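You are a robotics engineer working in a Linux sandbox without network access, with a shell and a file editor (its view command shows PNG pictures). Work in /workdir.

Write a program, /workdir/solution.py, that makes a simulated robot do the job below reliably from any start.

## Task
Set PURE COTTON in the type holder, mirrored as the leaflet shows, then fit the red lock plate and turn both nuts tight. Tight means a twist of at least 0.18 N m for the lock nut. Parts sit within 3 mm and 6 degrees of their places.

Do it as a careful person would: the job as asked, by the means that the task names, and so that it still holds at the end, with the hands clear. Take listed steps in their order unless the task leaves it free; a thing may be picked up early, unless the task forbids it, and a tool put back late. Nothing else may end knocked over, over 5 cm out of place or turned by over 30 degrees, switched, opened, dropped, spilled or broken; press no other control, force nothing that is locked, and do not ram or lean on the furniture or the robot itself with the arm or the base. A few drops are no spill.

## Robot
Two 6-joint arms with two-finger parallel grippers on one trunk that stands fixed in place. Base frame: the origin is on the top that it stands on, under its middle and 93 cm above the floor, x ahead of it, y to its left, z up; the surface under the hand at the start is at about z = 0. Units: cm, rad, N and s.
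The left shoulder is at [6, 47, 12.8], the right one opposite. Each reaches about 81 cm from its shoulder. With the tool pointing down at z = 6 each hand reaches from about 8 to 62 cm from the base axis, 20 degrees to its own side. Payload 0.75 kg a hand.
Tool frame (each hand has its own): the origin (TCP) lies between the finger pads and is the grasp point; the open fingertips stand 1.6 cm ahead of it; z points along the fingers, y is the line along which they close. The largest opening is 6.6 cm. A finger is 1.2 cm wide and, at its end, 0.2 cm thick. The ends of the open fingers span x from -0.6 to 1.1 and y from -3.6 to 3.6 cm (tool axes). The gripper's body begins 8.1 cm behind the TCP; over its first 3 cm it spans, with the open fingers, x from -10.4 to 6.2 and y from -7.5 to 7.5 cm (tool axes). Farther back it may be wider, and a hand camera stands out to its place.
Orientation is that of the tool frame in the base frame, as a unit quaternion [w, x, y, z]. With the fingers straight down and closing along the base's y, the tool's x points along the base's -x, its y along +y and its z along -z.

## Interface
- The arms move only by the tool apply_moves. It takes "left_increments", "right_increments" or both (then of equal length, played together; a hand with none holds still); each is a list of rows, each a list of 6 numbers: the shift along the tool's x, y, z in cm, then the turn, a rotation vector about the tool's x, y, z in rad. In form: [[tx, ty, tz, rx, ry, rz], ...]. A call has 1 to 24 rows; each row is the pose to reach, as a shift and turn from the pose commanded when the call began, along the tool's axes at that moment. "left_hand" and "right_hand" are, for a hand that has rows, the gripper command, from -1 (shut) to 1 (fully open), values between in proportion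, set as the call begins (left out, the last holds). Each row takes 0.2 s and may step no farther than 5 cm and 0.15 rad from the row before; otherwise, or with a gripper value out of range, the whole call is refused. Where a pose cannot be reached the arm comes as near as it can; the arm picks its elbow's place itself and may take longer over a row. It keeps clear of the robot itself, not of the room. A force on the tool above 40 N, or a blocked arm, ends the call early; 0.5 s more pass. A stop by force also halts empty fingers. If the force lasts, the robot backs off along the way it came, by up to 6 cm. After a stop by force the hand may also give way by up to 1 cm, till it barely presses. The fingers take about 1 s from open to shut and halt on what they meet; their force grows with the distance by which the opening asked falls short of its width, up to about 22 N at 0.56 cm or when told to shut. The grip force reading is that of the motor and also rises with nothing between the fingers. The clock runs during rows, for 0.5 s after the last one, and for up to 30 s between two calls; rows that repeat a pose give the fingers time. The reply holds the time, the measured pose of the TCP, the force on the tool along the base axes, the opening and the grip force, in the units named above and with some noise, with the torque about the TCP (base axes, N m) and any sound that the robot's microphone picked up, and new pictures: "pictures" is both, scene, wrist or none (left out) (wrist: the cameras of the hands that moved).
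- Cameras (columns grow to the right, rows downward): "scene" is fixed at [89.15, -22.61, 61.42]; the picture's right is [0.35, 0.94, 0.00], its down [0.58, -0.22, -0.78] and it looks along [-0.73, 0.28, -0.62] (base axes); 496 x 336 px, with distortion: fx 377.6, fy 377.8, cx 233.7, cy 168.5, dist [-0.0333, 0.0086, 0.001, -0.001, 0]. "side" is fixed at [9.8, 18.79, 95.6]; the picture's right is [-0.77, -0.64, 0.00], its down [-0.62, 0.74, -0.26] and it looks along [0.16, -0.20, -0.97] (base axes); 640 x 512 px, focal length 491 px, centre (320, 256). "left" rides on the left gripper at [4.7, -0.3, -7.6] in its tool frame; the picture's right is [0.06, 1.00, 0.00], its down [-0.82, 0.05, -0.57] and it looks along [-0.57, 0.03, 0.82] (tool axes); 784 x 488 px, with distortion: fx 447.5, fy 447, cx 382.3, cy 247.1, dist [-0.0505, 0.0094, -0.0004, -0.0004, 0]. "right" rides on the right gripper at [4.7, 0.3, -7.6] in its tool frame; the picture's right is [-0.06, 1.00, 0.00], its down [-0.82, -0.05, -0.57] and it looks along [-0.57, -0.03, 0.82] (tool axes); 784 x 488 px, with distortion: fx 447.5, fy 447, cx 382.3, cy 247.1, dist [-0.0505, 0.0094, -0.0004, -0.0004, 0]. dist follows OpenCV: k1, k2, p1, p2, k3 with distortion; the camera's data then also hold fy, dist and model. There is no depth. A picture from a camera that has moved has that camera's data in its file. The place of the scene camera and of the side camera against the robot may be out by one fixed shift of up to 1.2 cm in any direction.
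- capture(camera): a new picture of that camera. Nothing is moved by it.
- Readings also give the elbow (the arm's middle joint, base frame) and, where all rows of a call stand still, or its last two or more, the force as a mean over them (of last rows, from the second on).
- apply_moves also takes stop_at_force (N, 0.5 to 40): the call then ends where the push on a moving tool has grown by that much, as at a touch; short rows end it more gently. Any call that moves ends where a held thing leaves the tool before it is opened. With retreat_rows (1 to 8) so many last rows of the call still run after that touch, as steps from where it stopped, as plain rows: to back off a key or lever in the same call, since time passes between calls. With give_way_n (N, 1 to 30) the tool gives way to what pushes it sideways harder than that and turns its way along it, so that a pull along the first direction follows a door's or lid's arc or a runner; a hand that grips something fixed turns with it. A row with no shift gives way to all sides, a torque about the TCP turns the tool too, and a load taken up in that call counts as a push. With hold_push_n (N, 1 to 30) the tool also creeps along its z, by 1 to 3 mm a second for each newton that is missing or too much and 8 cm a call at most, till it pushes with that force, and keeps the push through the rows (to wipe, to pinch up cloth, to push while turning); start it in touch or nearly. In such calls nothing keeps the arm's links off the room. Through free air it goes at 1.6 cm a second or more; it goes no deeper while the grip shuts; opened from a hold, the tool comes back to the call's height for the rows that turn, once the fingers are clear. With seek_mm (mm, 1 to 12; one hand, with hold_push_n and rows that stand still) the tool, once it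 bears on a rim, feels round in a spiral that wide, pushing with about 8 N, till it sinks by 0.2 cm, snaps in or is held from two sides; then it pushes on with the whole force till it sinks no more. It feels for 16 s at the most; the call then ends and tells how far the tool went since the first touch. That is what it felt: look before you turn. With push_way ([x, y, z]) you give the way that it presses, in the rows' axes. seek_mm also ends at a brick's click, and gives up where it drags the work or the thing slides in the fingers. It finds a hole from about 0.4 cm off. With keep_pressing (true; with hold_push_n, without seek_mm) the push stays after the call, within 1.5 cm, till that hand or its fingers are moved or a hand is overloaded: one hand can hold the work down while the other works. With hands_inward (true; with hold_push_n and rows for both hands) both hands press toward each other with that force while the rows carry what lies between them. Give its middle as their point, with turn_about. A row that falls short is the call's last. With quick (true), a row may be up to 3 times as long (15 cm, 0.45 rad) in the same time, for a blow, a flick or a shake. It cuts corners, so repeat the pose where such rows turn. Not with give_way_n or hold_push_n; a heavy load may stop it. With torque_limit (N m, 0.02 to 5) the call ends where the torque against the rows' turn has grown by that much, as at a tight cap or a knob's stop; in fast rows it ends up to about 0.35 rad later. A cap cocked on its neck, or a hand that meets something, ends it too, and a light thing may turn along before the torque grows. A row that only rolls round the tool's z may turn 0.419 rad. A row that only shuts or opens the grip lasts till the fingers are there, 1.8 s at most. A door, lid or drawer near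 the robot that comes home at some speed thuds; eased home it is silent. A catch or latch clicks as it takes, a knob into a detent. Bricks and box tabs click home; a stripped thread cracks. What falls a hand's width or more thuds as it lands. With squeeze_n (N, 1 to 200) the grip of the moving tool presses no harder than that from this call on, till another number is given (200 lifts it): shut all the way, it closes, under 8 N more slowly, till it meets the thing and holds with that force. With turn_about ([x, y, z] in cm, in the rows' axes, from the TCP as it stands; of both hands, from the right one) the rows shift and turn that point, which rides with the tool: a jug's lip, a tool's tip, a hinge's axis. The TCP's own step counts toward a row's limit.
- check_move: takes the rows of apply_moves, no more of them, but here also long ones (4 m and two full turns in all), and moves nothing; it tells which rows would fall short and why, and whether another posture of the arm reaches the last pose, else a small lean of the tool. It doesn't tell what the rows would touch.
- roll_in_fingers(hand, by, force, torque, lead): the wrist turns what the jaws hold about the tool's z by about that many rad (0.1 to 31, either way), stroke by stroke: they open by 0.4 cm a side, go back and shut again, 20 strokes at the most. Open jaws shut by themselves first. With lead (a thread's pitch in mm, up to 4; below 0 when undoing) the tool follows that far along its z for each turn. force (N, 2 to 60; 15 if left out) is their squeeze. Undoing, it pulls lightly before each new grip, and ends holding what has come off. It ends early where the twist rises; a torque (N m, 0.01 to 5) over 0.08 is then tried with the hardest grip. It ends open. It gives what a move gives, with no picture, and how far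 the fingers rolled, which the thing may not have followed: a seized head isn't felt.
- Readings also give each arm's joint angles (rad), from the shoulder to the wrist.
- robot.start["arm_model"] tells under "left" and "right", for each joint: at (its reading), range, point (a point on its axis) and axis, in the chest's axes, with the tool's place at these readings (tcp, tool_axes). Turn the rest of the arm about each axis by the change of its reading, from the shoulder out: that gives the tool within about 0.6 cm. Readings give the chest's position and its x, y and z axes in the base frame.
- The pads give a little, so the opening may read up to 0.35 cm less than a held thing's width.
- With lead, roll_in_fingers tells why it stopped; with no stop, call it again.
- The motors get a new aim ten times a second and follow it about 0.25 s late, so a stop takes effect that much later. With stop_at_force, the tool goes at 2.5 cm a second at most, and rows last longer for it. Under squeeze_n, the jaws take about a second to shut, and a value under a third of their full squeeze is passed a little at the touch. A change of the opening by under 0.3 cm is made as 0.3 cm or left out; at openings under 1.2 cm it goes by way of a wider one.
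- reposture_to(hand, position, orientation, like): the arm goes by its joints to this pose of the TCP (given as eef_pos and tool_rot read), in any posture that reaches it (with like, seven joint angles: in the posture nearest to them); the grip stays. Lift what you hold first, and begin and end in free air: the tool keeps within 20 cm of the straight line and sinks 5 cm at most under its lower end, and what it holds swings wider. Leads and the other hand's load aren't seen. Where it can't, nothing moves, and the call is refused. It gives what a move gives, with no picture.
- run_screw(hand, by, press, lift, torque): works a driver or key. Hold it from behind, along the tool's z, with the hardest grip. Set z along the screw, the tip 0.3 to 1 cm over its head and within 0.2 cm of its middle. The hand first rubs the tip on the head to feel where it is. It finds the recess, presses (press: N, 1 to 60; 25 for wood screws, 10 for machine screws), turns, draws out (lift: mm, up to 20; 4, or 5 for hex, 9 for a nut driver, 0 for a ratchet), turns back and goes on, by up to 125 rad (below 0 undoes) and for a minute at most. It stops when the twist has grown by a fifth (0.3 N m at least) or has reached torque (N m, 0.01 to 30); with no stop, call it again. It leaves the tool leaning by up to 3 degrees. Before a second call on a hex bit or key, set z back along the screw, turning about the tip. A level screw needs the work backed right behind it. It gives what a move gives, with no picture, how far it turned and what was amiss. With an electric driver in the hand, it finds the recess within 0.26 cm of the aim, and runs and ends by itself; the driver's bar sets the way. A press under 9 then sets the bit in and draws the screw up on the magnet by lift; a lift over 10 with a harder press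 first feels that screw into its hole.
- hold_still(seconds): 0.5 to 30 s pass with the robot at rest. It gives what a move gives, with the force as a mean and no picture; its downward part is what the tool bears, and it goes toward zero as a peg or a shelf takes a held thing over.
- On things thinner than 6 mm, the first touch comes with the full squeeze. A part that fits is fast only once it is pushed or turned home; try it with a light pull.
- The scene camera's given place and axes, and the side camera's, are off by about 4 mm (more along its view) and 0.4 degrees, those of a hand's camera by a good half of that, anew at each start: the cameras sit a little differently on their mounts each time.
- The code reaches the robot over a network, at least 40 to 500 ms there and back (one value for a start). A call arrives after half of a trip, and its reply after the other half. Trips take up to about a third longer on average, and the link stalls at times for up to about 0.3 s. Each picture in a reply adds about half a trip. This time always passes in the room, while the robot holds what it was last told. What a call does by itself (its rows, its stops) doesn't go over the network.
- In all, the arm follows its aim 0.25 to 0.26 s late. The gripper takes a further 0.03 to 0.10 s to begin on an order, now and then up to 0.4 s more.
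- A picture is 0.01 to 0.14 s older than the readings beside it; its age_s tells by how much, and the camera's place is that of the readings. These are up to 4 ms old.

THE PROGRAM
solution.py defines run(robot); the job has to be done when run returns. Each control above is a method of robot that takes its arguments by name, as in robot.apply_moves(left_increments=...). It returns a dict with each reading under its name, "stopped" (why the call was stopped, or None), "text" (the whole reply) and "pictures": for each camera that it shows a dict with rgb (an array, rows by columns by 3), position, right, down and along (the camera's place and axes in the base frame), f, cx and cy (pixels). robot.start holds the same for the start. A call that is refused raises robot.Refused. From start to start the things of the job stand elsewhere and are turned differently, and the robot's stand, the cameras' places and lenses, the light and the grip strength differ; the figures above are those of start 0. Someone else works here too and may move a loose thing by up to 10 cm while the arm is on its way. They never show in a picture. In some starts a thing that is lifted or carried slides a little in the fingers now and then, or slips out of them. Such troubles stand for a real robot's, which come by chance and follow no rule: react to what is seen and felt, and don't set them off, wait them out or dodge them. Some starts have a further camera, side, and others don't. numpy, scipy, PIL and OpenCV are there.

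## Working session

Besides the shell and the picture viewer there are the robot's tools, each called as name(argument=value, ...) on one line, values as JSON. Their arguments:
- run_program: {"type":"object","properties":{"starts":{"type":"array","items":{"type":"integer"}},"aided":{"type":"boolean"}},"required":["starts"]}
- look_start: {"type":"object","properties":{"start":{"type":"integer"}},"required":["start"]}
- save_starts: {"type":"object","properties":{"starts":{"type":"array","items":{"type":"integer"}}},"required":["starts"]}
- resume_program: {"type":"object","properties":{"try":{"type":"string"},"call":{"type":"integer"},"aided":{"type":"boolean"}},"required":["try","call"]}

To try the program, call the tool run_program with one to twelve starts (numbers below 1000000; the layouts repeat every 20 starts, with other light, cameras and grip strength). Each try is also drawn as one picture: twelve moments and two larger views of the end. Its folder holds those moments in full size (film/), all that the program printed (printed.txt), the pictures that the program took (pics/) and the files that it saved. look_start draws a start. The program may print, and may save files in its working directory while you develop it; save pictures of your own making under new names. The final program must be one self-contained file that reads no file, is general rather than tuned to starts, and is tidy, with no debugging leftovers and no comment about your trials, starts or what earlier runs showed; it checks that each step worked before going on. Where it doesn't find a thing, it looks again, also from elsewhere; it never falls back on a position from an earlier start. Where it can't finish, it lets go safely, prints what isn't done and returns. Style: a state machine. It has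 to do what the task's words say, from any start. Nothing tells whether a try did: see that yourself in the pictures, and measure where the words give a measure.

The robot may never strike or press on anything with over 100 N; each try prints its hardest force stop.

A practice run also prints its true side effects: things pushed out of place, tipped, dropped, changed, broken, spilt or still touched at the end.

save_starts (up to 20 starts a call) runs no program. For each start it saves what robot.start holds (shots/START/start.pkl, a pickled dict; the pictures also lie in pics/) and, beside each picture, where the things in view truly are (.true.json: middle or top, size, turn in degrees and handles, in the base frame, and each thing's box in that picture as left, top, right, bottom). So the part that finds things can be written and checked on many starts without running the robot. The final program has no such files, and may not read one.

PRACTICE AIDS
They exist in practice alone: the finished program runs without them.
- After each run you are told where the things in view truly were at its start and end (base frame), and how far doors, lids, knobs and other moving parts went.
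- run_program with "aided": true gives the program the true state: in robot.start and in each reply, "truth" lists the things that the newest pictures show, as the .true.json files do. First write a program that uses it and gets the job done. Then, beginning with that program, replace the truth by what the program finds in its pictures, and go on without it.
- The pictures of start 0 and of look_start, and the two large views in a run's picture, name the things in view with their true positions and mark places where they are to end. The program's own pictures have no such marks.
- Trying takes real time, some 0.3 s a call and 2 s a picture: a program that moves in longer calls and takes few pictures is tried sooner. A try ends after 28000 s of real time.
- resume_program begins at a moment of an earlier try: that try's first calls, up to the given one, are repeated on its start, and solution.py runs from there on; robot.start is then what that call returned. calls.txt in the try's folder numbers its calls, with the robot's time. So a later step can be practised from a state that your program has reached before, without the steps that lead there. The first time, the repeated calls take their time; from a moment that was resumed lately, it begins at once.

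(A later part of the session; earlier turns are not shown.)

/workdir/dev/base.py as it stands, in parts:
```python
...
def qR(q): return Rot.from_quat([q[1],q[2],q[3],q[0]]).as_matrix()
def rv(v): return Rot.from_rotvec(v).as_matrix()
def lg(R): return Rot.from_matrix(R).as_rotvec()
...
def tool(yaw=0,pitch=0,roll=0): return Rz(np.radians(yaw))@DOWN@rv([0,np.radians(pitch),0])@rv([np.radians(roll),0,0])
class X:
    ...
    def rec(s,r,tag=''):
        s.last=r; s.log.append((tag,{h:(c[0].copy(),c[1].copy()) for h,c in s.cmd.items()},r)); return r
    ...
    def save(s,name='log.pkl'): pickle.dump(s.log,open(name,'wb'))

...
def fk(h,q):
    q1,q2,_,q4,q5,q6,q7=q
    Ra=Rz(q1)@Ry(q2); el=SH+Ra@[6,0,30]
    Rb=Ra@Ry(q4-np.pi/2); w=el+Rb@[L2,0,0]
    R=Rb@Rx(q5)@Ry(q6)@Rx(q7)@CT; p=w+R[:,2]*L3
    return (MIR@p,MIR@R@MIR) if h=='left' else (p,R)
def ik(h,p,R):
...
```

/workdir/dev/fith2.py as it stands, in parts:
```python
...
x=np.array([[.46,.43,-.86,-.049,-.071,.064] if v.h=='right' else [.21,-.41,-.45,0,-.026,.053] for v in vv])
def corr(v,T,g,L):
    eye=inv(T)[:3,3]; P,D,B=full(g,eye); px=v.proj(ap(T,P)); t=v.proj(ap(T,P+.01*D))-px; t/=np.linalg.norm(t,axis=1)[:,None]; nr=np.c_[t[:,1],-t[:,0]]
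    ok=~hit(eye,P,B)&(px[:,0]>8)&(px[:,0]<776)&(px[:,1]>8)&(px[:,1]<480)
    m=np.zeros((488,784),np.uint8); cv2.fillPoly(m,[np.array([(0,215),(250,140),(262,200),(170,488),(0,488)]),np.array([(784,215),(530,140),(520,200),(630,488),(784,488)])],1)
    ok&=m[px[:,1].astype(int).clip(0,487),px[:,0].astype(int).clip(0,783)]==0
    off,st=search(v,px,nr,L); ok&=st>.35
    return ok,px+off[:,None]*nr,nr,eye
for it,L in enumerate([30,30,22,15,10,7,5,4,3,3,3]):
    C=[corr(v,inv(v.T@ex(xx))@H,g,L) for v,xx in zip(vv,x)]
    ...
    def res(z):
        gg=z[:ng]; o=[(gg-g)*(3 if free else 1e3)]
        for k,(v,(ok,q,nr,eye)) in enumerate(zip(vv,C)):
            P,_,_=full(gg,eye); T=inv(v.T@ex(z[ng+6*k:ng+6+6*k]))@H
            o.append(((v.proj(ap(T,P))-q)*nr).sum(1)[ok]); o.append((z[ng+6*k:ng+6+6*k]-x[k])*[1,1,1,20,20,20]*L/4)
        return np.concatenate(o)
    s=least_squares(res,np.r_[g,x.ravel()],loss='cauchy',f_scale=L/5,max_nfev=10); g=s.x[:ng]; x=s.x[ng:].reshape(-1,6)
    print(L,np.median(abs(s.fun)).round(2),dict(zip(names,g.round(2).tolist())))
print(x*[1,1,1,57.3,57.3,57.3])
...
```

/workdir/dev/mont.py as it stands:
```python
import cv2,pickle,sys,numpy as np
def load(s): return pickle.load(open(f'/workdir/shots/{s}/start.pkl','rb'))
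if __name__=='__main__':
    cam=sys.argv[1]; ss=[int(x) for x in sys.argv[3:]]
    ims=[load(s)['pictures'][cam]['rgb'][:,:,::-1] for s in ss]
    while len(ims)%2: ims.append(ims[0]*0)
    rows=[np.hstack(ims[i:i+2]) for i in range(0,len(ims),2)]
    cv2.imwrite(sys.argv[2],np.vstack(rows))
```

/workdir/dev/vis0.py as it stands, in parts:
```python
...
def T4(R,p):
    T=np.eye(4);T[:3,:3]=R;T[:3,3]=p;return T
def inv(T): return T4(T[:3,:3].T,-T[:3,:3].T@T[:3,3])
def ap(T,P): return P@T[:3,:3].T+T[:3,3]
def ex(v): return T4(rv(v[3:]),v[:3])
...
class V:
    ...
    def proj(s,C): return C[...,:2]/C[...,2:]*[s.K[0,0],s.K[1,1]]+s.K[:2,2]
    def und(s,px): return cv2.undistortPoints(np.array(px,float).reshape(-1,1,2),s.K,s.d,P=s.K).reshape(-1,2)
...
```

View /workdir/view/a.png

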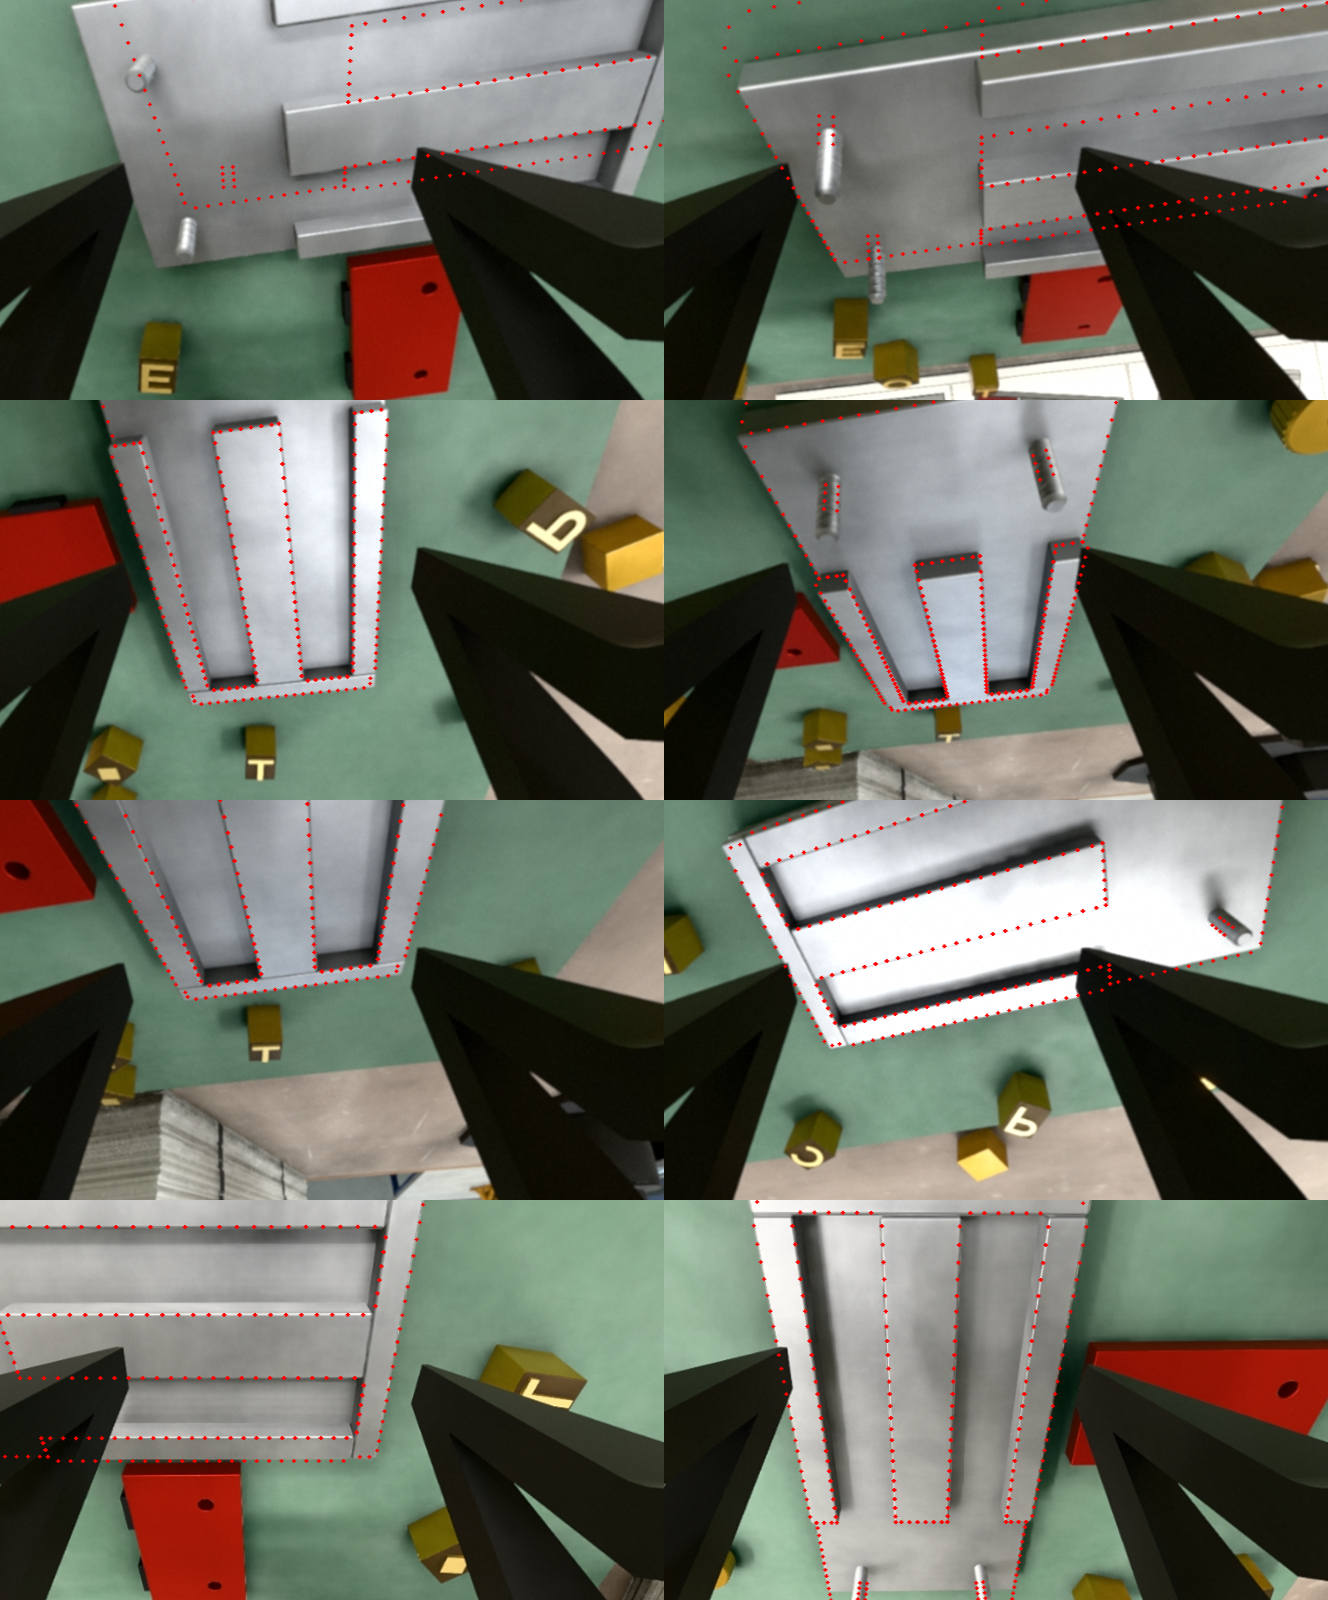

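```bash
cd /workdir/dev; python3 - <<'E'
s=open('fith2.py').read()
s=s.replace("def corr(","""hb,hr,he,xe,xr,yi,yd,xs,ys,Y,yo,rs,xw=g;X=8.9
M={0:[((X,-Y,hb),(195,9)),((X,Y,hb),(277,267)),((xr,-yd,hr),(403,110)),((xr,yd,hr),(410,175)),((xr,yi,hr),(417,238)),((xr,Y,hr),(420,258)),((xe,-yd,hr),(757,63))],
1:[((X,-Y,hb),(197,92)),((X,Y,hb),(302,277)),((xr,-Y,hr),(438,85)),((xr,-yi,hr),(440,118)),((xr,-yd,hr),(440,187)),((xr,yd,hr),(440,230)),((xr,Y,hr),(442,278))]}
for k,S in M.items():
    v=vv[k]; x[k]=least_squares(lambda z:(v.proj(ap(inv(v.T@ex(z))@H,np.array([s[0] for s in S])))-v.und([s[1] for s in S])).ravel(),x[k]).x
x[2]=np.array([0.55,0.08,-0.87,-3.47,-0.89,3.63]);x[4]=[0.42,0.26,-0.93,-3.9,-3.15,3.91];x[5]=[-0.37,0.66,-0.75,-1.55,-2.91,0.98];x[6]=[0.35,-0.3,-0.26,-1.3,-2.11,2.7]
for k in(2,4,5,6): x[k,3:]/=57.3
def corr(""")
s=s.replace("[30,30,22,15,10,7,5,4,3,3,3]","[8,8,6,6,6,5,5,4,4,3,3,3,3]")
s=s.replace("o.append(((v.proj(ap(T,P))-q)*nr).sum(1)[ok]);","e=((v.proj(ap(T,P))-q)*nr).sum(1)[ok]/(L/5); o.append(np.sign(e)*np.sqrt(np.log1p(e*e)));").replace(",loss='cauchy',f_scale=L/5,max_nfev=10",",max_nfev=20")
s=s.replace("    print(L,","    if it in(5,12): print(L,")
open('fith2.py','w').write(s)
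E
python3 fith2.py
```

```text
5 0.37 {'hb': 0.93, 'hr': 1.87, 'he': 1.82, 'xe': -8.35, 'xr': 3.2, 'yi': 3.52, 'yd': 1.09, 'xs': 7.17, 'ys': 2.88, 'Y': 4.71, 'yo': 4.6, 'rs': 0.29, 'xw': -9.23}
3 0.48 {'hb': 0.96, 'hr': 1.93, 'he': 1.88, 'xe': -8.9, 'xr': 3.0, 'yi': 3.63, 'yd': 1.12, 'xs': 7.11, 'ys': 2.97, 'Y': 4.88, 'yo': 4.75, 'rs': 0.3, 'xw': -9.8}
[[ 0.46  0.18 -1.72  1.61  0.47  5.19]
 [ 0.48  0.14 -1.93  2.8  -1.17  5.18]
 [ 0.54  0.2  -1.22 -4.33 -0.81  3.74]
 [ 0.45  0.55 -1.19 -3.13 -4.03  3.56]
 [ 0.47  0.73 -0.88 -3.74 -3.22  3.96]
 [-0.26  0.77 -1.06 -2.   -4.63  0.47]
 [ 0.95 -0.26 -0.67 -1.92 -2.19  2.73]
 [ 0.13 -0.57 -1.24  0.37 -1.03  3.36]]
```

View /workdir/view/a.png

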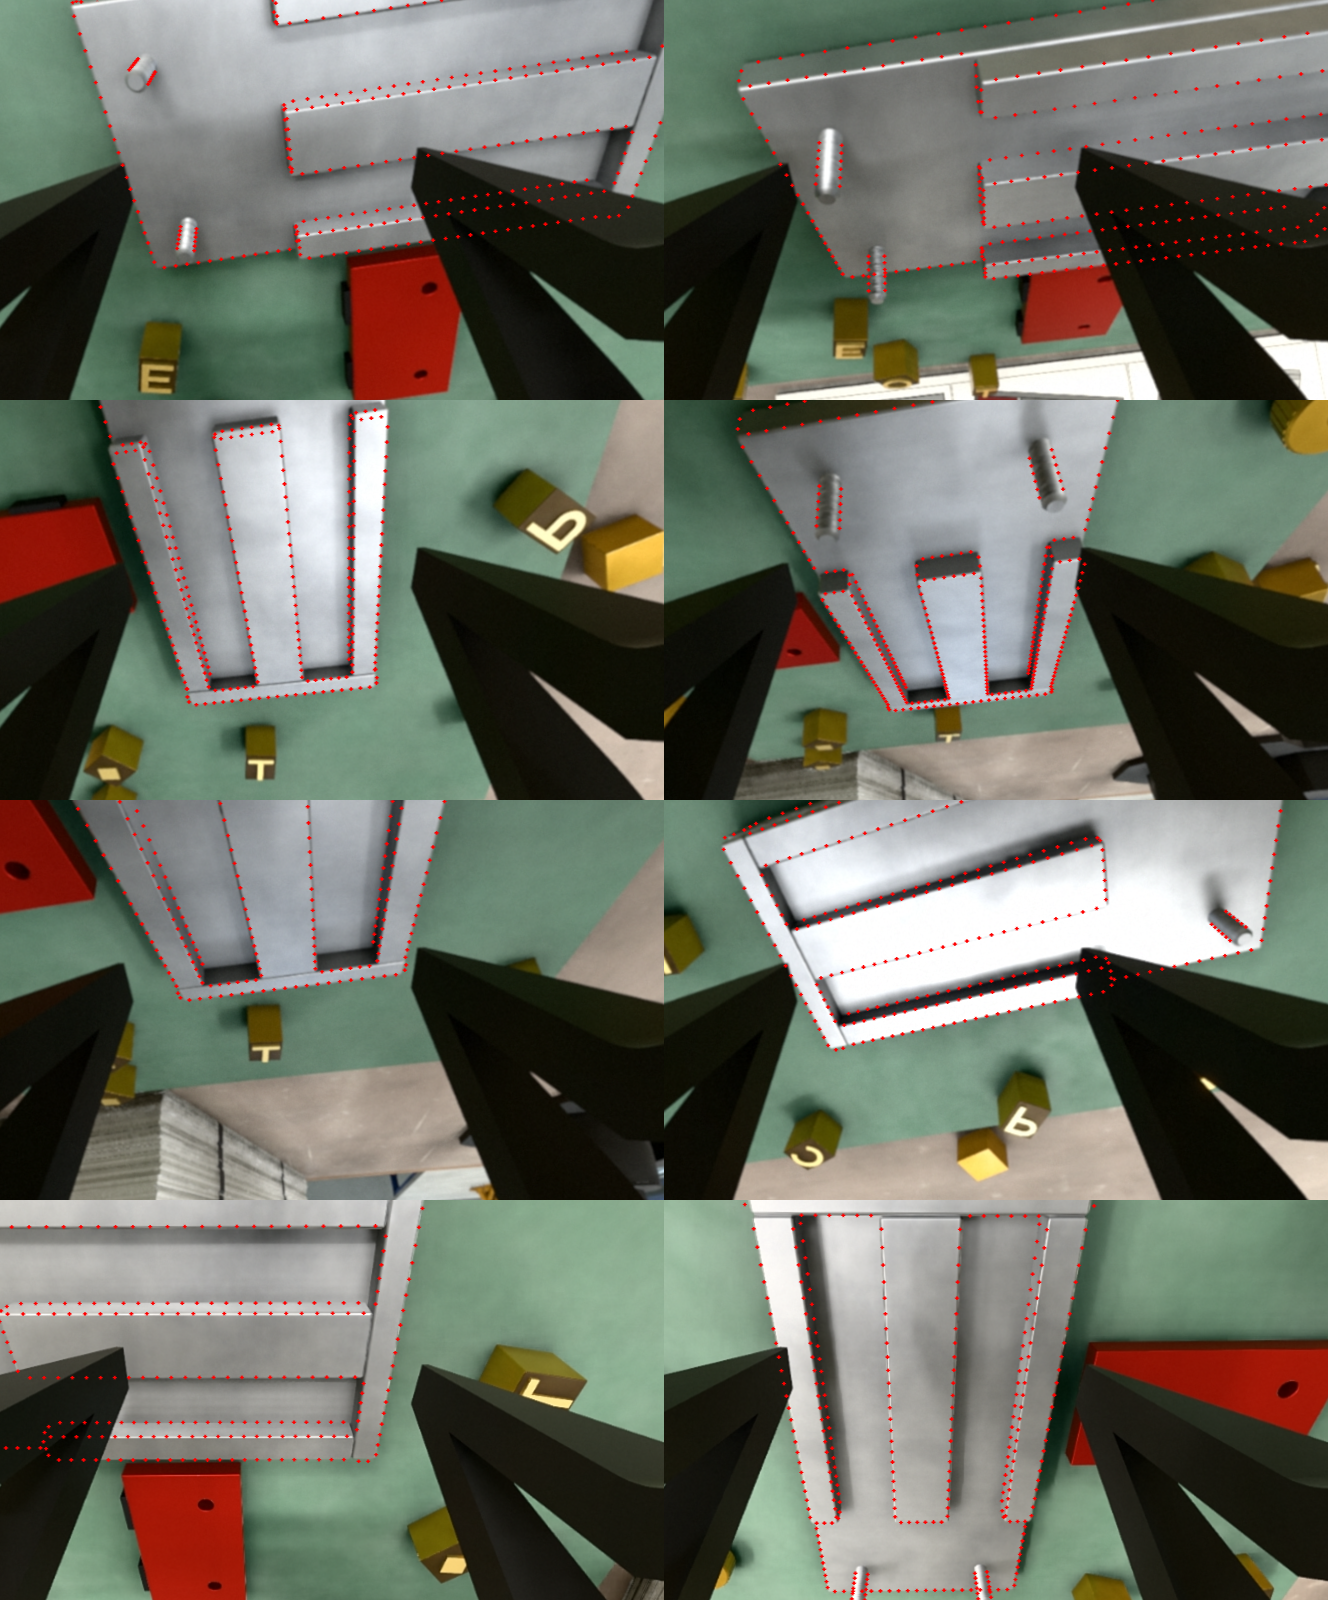

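```bash
cd /workdir/dev; sed -i 's/o=\[(gg-g)\*(3 if free else 1e3)\]/o=[(gg-g)*(3 if free else 1e3),[(gg[-1]+8.9)*1e3]]/' fith2.py; python3 fith2.py | head -12; cat > t2.py <<'E'
from vis0 import *
from mont import load
ims=[]
for s in range(20):
    d=load(s); o=f'{s} '
    for h in('right','left'):
        v=V(d['pictures'][h]); Tt=T4(qR(d[h+'_tool_rot']),d[h+'_eef_pos']); C=inv(Tt)@v.T
        o+=f"{C[:3,3]} {np.degrees(lg(C[:3,:3])).round(1)} {v.K[0,0]} {v.K[:2,2]} {v.im.shape[:2]} | "
    if s<8: print(o)
    ims.append(cv2.resize(np.vstack([d['pictures'][h]['rgb'][:,:,::-1] for h in('right','left')]),(313,390),interpolation=cv2.INTER_AREA))
cv2.imwrite('../view/a.png',np.vstack([np.hstack(ims[i:i+5]) for i in range(0,20,5)]))
E
python3 t2.py
```

```text
5 0.38 {'hb': 0.93, 'hr': 1.85, 'he': 1.8, 'xe': -8.04, 'xr': 3.31, 'yi': 3.45, 'yd': 1.07, 'xs': 7.2, 'ys': 2.83, 'Y': 4.62, 'yo': 4.51, 'rs': 0.28, 'xw': -8.9}
3 0.48 {'hb': 0.91, 'hr': 1.83, 'he': 1.78, 'xe': -8.04, 'xr': 3.29, 'yi': 3.45, 'yd': 1.07, 'xs': 7.2, 'ys': 2.83, 'Y': 4.64, 'yo': 4.52, 'rs': 0.29, 'xw': -8.9}
[[ 0.23 -0.04 -0.92  1.62  0.49  5.2 ]
 [ 0.28 -0.02 -1.18  2.78 -1.2   5.18]
 [ 0.5  -0.39 -0.56 -4.34 -0.78  3.77]
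 [ 0.42  0.23 -0.62 -3.18 -4.04  3.53]
 [ 0.42  0.14 -0.66 -3.78 -3.21  3.97]
 [ 0.28  0.41 -0.24 -1.95 -4.68  0.46]
 [ 0.23 -0.49  0.1  -1.93 -2.16  2.74]
 [ 0.08 -0.24 -0.07  0.38 -1.02  3.35]]
0 [ 4.71  0.34 -7.53] [-26.9 -28.4  90.2] 447.5 [382.3 247.1] (488, 784) | [ 4.71 -0.38 -7.69] [-28.2 -26.5  83.5] 447.5 [382.3 247.1] (488, 784) | 
1 [ 4.7   0.29 -7.49] [-26.8 -28.4  90.2] 447.5 [382.3 247.1] (488, 784) | [ 4.76 -0.35 -7.69] [-28.  -26.3  83.7] 447.5 [382.3 247.1] (488, 784) | 
2 [ 4.69  0.27 -7.48] [-27.  -28.6  90.3] 447.5 [382.3 247.1] (488, 784) | [ 4.82 -0.18 -7.72] [-28.1 -26.5  83.8] 447.5 [382.3 247.1] (488, 784) | 
3 [ 4.67  0.34 -7.5 ] [-26.7 -28.5  90.3] 447.5 [382.3 247.1] (488, 784) | [ 4.75 -0.4  -7.71] [-28.  -26.4  83.7] 447.5 [382.3 247.1] (488, 784) | 
4 [ 4.68  0.28 -7.49] [-26.8 -28.5  90.2] 447.5 [382.3 247.1] (488, 784) | [ 4.81 -0.24 -7.7 ] [-28.2 -26.4  83.6] 447.5 [382.3 247.1] (488, 784) | 
5 [ 4.72  0.27 -7.51] [-26.8 -28.6  90.1] 447.5 [382.3 247.1] (488, 784) | [ 4.69 -0.21 -7.66] [-28.1 -26.4  83.5] 447.5 [382.3 247.1] (488, 784) | 
6 [ 4.71  0.28 -7.49] [-27.  -28.4  90.2] 447.5 [382.3 247.1] (488, 784) | [ 4.58 -0.28 -7.68] [-28.1 -26.4  83.6] 447.5 [382.3 247.1] (488, 784) | 
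7 [ 4.74  0.28 -7.48] [-26.9 -28.5  90.2] 447.5 [382.3 247.1] (488, 784) | [ 4.58 -0.34 -7.7 ] [-28.  -26.3  83.6] 447.5 [382.3 247.1] (488, 784) | 
```

View /workdir/view/a.png

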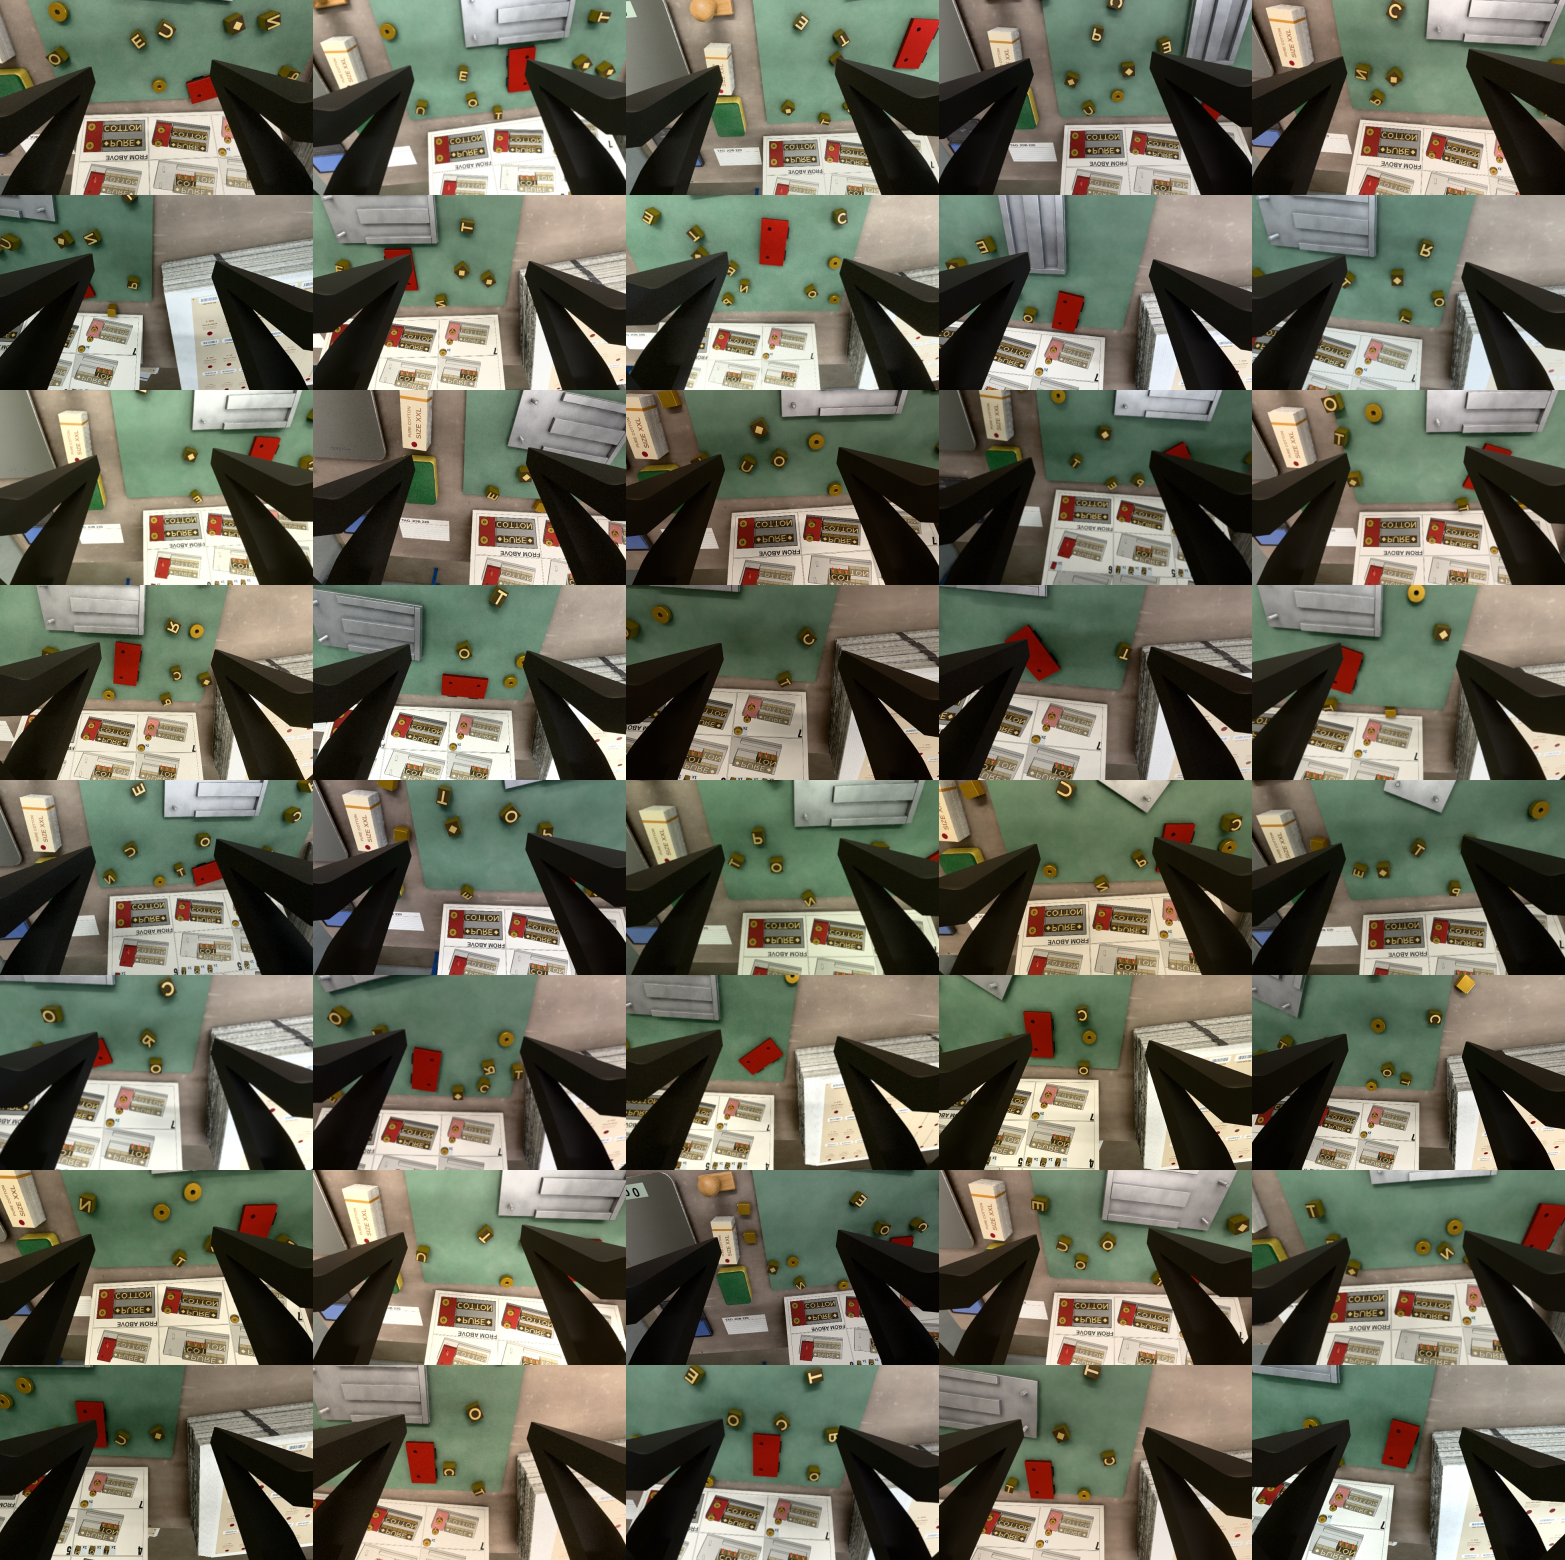

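```bash
cd /workdir; cat >> dev/base.py <<'E'
def goq(x,h,q,hold=2,tag='',speed=1.,quiet=False,**kw):
    p0,R0=x.cmd[h]; q0,_=ik(h,p0,R0); q=np.array(q,float)
    P=[fk(h,q0+(q-q0)*t) for t in np.linspace(0,1,41)]
    c=sum(max(np.linalg.norm(a[0]-b[0])/3,np.linalg.norm(lg(a[1].T@b[1]))/.12) for a,b in zip(P,P[1:]))/speed
    n=int(max(1,np.ceil(c)))
    if n+hold>24:
        goq(x,h,(q+q0)/2,0,speed=speed,quiet=True,**{k:v for k,v in kw.items() if k!='pictures'}); return goq(x,h,q,hold,tag,speed,quiet,**kw)
    rows=[]
    for i in range(n+hold):
        p,R=fk(h,q0+(q-q0)*min(1,(i+1)/n)); rows.append(list(np.r_[R0.T@(p-p0),lg(R0.T@R)]))
    if 'grip' in kw: kw[h+'_hand']=kw.pop('grip')
    r=x.r.apply_moves(**{h+'_increments':rows},**kw); x.cmd[h]=(p,R); x.rec(r,tag)
    if not quiet: print(tag,h,r['time'],p,'lag',((q-r[h+'_joint angles'])*1000).round(),r[h+'_contact_force'],r['stopped'],'SHORT' if 'short' in r['text'] else '')
    return r
E
cat > solution.py <<'E'
import sys,os
sys.path.insert(0,'/workdir/dev')
from base import *
def run(robot):
    x=X(robot); rng=np.random.default_rng(0)
    Hc=np.array([t for t in robot.start['truth'] if 'holder' in t['name']][0]['centre'])
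    def view(h):
        while 1:
            yaw=rng.uniform(-180,180); R=rv(np.r_[rng.normal(0,.25,2),0])@tool(yaw,10)
            cam=np.array([4.7,0,-7.6]); al=rv([0,0.25,0])@np.array([-0.57,0,0.82])
            p=Hc+[rng.normal(0,1),rng.normal(0,2),0]-R@(cam+al*rng.uniform(15,24))
            q,d=ik(h,p,R)
            body=np.array([[a,b,-8.1] for a in(-10.4,6.2) for b in(-7.5,7.5)])@R.T+p
            if q is not None and d<59.5 and p[2]>8.5 and abs(q[6])<2.9 and abs(q[4])<1 and .5<q[5]<2.1 and body[:,2].min()>9: return q
    for h,o,sg in(('right','left',1),('left','right',-1)):
        goq(x,o,ik(o,[24,sg*30,20],tool(0))[0])
        qs=sorted([view(h) for i in range(30)],key=lambda q:q[6]+rng.normal(0,.7))
        for q in qs: goq(x,h,q,pictures='wrist',tag='cal')
        p=Hc+[0,0,8]; R=tool(0,10); q=ik(h,p,R)[0]; goq(x,h,q,pictures='wrist',tag='cal')
        for j in (0,1,3,4,5,6):
            for d in [4]*5+[-4]*10+[4]*5:
                q=q.copy(); q[j]+=d*1e-3; goq(x,h,q,hold=0,tag=f'step{j}')
        goq(x,h,ik(h,[49,-sg*9,15],tool(0,-30))[0])
        for g in(1,.5,0,-.33,-.6,-1):
            goq(x,h,ik(h,[49,-sg*9,15],tool(0,-30))[0],hold=4,grip=g,pictures='wrist',tag='fing')
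        goq(x,h,ik(h,[36,-sg*12,20],tool(0))[0],grip=1)
    x.save()
E
```

```text
(no output)
```

run_program(starts=[1], aided=true)

```text
start 1: the program ran to its end; ended at 519 s after 323 calls; force stops 0; side effects: none; picture: runs/004_start1/film.png
truly, at the start (base frame, cm): type holder middle [34.0, 0.6, 2.7], turned -90.0 degrees; diamond type middle [46.0, 18.9, 2.3], turned -52.0 degrees; letter e type middle [43.3, -9.3, 2.3], turned -107.0 degrees; letter r type middle [18.5, 4.8, 0.9], turned -109.0 degrees; letter u type middle [49.9, -18.8, 2.3], turned -112.0 degrees; letter p type middle [23.4, 1.7, 2.3], turned 53.0 degrees; diamond type middle [44.0, 13.6, 2.3], turned 39.0 degrees; letter n type middle [51.5, 9.1, 2.3], turned 13.0 degrees; letter o type middle [49.5, -8.1, 2.3], turned -76.0 degrees; letter t type middle [53.6, -2.9, 2.3], turned 85.0 degrees; letter t type middle [35.7, 14.5, 2.3], turned 171.0 degrees; letter o type middle [23.4, -16.4, 2.3], turned 175.0 degrees; letter c type middle [23.3, 13.4, 2.3], turned -160.0 degrees; lock plate middle [44.5, 1.7, 1.6], turned 90.0 degrees; lock nut middle [34.3, -20.7, 1.8], turned 2.0 degrees; lock nut middle [23.8, -6.4, 1.8], turned -126.0 degrees
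truly, at the end (base frame, cm): type holder middle [34.0, 0.6, 2.7], turned -90.0 degrees; diamond type middle [46.0, 18.9, 2.3], turned -52.0 degrees; letter e type middle [43.3, -9.3, 2.3], turned -107.0 degrees; letter r type middle [18.5, 4.8, 0.9], turned -109.0 degrees; letter u type middle [49.9, -18.8, 2.3], turned -112.0 degrees; letter p type middle [23.4, 1.7, 2.3], turned 53.0 degrees; diamond type middle [44.0, 13.6, 2.3], turned 39.0 degrees; letter n type middle [51.5, 9.1, 2.3], turned 13.0 degrees; letter o type middle [49.5, -8.1, 2.3], turned -76.0 degrees; letter t type middle [53.6, -2.9, 2.3], turned 85.0 degrees; letter t type middle [35.7, 14.5, 2.3], turned 171.0 degrees; letter o type middle [23.4, -16.4, 2.3], turned 175.0 degrees; letter c type middle [23.3, 13.4, 2.3], turned -160.0 degrees; lock plate middle [44.5, 1.7, 1.6], turned 90.0 degrees; lock nut middle [34.3, -20.7, 1.8], turned 2.0 degrees; lock nut middle [23.8, -6.4, 1.8], turned -126.0 degrees
-1. -16.   0.  15.   1.  -8.   7.] [7.1, -12.3, 3.5] None 
step6 left 482.4 [34.   0.6 10.7] lag [ -1. -16.   0.  15.   1.  -8.   8.] [-10.2, 13.5, -4.1] None 
step6 left 483.5 [34.   0.6 10.7] lag [ -1. -16.   0.  17.   1.  -8.   8.] [5.0, -7.0, 2.2] None 
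step6 left 484.6 [34.   0.6 10.7] lag [  1. -16.   0.  17.   1.  -8.   4.] [5.0, -7.4, 1.6] None 
step6 left 485.7 [34.   0.6 10.7] lag [  1. -16.   0.  20.   1. -11.  -0.] [-10.7, 14.5, -4.6] None 
step6 left 486.8 [34.   0.6 10.7] lag [  1. -16.   0.  22.   1. -11.  -4.] [-9.4, 12.7, -4.7] None 
step6 left 487.9 [34.   0.6 10.7] lag [  1. -16.   0.  22.   1. -11.  -3.] [4.2, -7.9, 3.3] None 
step6 left 489.0 [34.   0.6 10.7] lag [  1. -16.   0.  22.   1. -11.  -7.] [3.6, -6.0, 2.4] None 
step6 left 490.1 [34.   0.6 10.7] lag [  1. -16.   0.  17.   1. -11.  -5.] [8.4, -11.4, 5.1] None 
step6 left 491.2 [34.   0.6 10.7] lag [  1. -16.   0.  17.   1. -11.  -9.] [7.5, -10.1, 3.9] None 
step6 left 492.3 [34.   0.6 10.7] lag [  1. -16.   0.  25.   1. -16.  -6.] [-9.3, 13.0, -4.2] None 
step6 left 493.4 [34.   0.6 10.7] lag [  1. -16.   0.  25.   1. -16.  -2.] [-5.2, 8.5, -1.8] None 
step6 left 494.8 [34.   0.6 10.7] lag [  1. -16.   0.  22.   1. -15.  -6.] [7.4, -9.9, 3.7] None 
step6 left 495.9 [34.   0.6 10.7] lag [  1. -16.   0.  18.   1. -13.  -2.] [-4.2, 7.0, -2.1] None 
step6 left 497.0 [34.   0.6 10.7] lag [  1. -16.   0.  20.   1. -13.   2.] [-4.5, 5.8, -2.4] None 
step6 left 498.1 [34.   0.6 10.7] lag [  1. -16.   0.  20.   1. -13.   3.] [-5.3, 9.0, -2.6] None 
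step6 left 499.2 [34.   0.6 10.7] lag [  1. -16.   0.  20.   1. -13.   7.] [-6.0, 7.3, -2.0] None 
step6 left 500.3 [34.   0.6 10.7] lag [  1. -16.   0.  20.  -1. -13.   6.] [0.7, -0.9, 0.6] None 
 left 503.0 [49.  9. 15.] lag [ -2. -37.   0.  17. -12. -11.   8.] [11.5, -13.9, 1.0] None 
fing left 504.9 [49.  9. 15.] lag [ -2. -35.   0.  15. -12. -11.   8.] [9.2, -13.3, 1.1] None 
fing left 507.2 [49.  9. 15.] lag [ -2. -34.   0.  10.  -5.  -4.   4.] [11.6, -14.2, 1.6] None 
fing left 509.5 [49.  9. 15.] lag [  0. -32.   0.   8.  -5.  -2.   4.] [11.1, -14.3, 1.2] None 
fing left 511.8 [49.  9. 15.] lag [  0. -32.   0.   7.  -5.  -2.   4.] [10.9, -13.1, 1.2] None 
fing left 514.1 [49.  9. 15.] lag [  0. -30.   0.   5.  -7.  -2.   4.] [11.5, -13.8, 0.2] None 
fing left 516.4 [49.  9. 15.] lag [  0. -28.   0.   7.  -7.  -8.   6.] [-2.0, 1.8, -6.2] None 
 left 518.9 [36. 12. 20.] lag [  2. -31.   0.  12.   3.   3.   0.] [11.2, -12.1, 3.3] None
```

```bash
cd /workdir; cat > dev/t3.py <<'E'
from vis0 import *
L=pickle.load(open('/workdir/runs/004_start1/log.pkl','rb'))
for h,o in(('right',0),):
  for j in(0,1,3,4,5,6):
    S=[(c,r) for t,c,r in L if t==f'step{j}'][o*20:o*20+20]
    q0=ik(h,*S[0][0][h])[0]
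    print(j,'cmd ',np.array([(ik(h,*c[h])[0]-q0)[j]*1000 for c,r in S]).round().astype(int))
    print(j,'meas',np.array([(r[h+'_joint angles']-q0)[j]*1000 for c,r in S]).round().astype(int))
  S=[(c,r) for t,c,r in L if t=='step1'][:20]
  for c,r in S[:8]: print(np.array(r[h+'_eef_pos'])-c[h][0], (ik(h,*c[h])[0]-r[h+'_joint angles'])*1000,r[h+'_contact_force'])
E
cd dev; python3 t3.py; grep '^cal' ../runs/004_start1/printed.txt | head -16 | cut -c1-150
```

```text
0 cmd  [  0   4   8  12  16  12   8   4   0  -4  -8 -12 -16 -20 -24 -20 -16 -12  -8  -4]
0 meas [ -3   0   4   9  13  13  11   6   2  -1  -5  -8 -15 -17 -22 -22 -21 -15 -10  -7]
1 cmd  [  0   4   8  12  16  12   8   4   0  -4  -8 -12 -16 -20 -24 -20 -16 -12  -8  -4]
1 meas [ 2  9  9 13 13 14 13 16 18 14 14 16 14 11 13  9 14  9  7 13]
3 cmd  [  0   4   8  12  16  12   8   4   0  -4  -8 -12 -16 -20 -24 -20 -16 -12  -8  -4]
3 meas [-21 -21   0   3   1   0 -18 -11 -37 -42 -49 -56 -35 -42 -44 -39 -48 -42 -28 -11]
4 cmd  [  0   4   8  12  16  12   8   4   0  -4  -8 -12 -16 -20 -24 -20 -16 -12  -8  -4]
4 meas [ -1  -1   2   4  13  13   8   6   1   1  -5 -12 -12 -19 -24 -24 -22 -13 -13  -5]
5 cmd  [  0   4   8  12  16  12   8   4   0  -4  -8 -12 -16 -20 -24 -20 -16 -12  -8  -4]
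5 meas [ 13   6  20  15  24  24  15  17  10  13   3   6  -6  -6  -3  -6  -8 -13   3   1]
6 cmd  [  0   4   8  12  16  12   8   4   0  -4  -8 -12 -16 -20 -24 -20 -16 -12  -8  -4]
6 meas [ -5   0   7   7  14  14  10  10  10   2  -2  -4 -12 -12 -23 -21 -16 -16 -11 -11]
[ 0.08  0.01 -0.1 ] [ 0.67 -2.17  0.   -2.35  0.98  5.67  1.33] [-6.6, -11.5, -3.9]
[0.08 0.02 0.39] [  0.67  -5.17   0.    22.65   0.98 -12.33   0.33] [-14.1, -21.4, -4.9]
[0.08 0.01 0.47] [  0.67  -1.17   0.    18.65   0.98 -10.33   0.33] [4.4, 6.9, 4.9]
[0.08 0.04 0.45] [ 0.67 -1.17  0.   16.65  0.98 -8.33  0.33] [-13.6, -20.1, -4.6]
[0.08 0.04 0.63] [ 0.67  2.83  0.   13.65  0.98 -7.33  0.33] [-3.6, -4.9, 1.7]
[0.07 0.03 0.37] [ 0.67 -2.17  0.   15.65  0.98 -7.33  0.33] [-7.3, -12.9, -1.4]
[0.05 0.   0.21] [ 0.67 -5.17  0.   13.65  0.98 -8.33  1.33] [5.3, 8.2, 4.7]
[ 0.06  0.05 -0.05] [  0.67 -12.17   0.    20.65   0.98 -10.33   0.33] [-10.7, -17.8, -5.7]
cal right 11.7 [31.44  1.63 16.78] lag [ 1. 10.  0.  6.  1. -5. -0.] [1.6, 4.2, 5.1] None 
cal right 14.4 [32.98 -1.89  9.21] lag [ -2. -26.   0.   3.   6.   3.   2.] [7.9, 14.8, -0.7] None 
cal right 17.1 [33.95  0.72 13.91] lag [-1. 11.  0. -5.  5.  1.  0.] [-8.0, -13.7, -4.2] None 
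cal right 19.4 [31.25 -0.38 12.29] lag [ 1. -3.  0. -1.  3. 11. -3.] [3.7, 7.4, 0.8] None 
cal right 21.9 [32.52 -1.39 10.95] lag [-3. -6.  0.  4.  7. -1.  4.] [-1.2, -1.8, -1.0] None 
cal right 23.8 [33.23 -4.7  15.24] lag [  2. -23.   0.   1.  -1.  -3.   4.] [9.1, 14.4, 2.1] None 
cal right 27.3 [ 37.13 -12.19  13.17] lag [ -0. -28.   0.  13.   2.  -3.   5.] [11.0, 9.0, -2.0] None 
cal right 31.8 [32.98 -0.05 10.25] lag [-0.  9.  0. -2.  6.  2. -5.] [-9.9, -17.6, -3.0] None 
cal right 34.5 [32.68 -4.59 16.63] lag [ -3. -23.   0.   5.   7.  -4.   0.] [8.3, 13.4, 3.0] None 
cal right 37.8 [30.01 -0.12 13.43] lag [ -1.  13.   0. -14.   7.  10.   1.] [-5.3, -19.6, -4.3] None 
cal right 40.2 [34.   -5.46 15.54] lag [ -4. -27.   0.   6.   8.  -8.   0.] [7.3, 13.1, 0.9] None 
cal right 43.1 [34.82 -3.82 16.48] lag [ 2. 13.  0. -7. -2.  1.  0.] [-5.9, -11.5, -3.7] None 
cal right 45.4 [32.67 -0.08 11.41] lag [ 3. 11.  0.  5. -2.  0.  7.] [0.4, 1.2, 4.4] None 
cal right 48.5 [33.97 -6.89 13.72] lag [ -1. -24.   0.   5.   0.   3.   8.] [6.8, 7.9, -1.3] None 
cal right 51.4 [33.08 -6.09 17.67] lag [ 0. 12.  0. -7. -1.  5. -6.] [-8.3, -15.4, -6.1] None 
cal right 54.5 [32.08 -4.06 13.71] lag [ 1.  6.  0. 10. -1. -8.  4.] [-2.6, -4.9, 2.0] None 
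```

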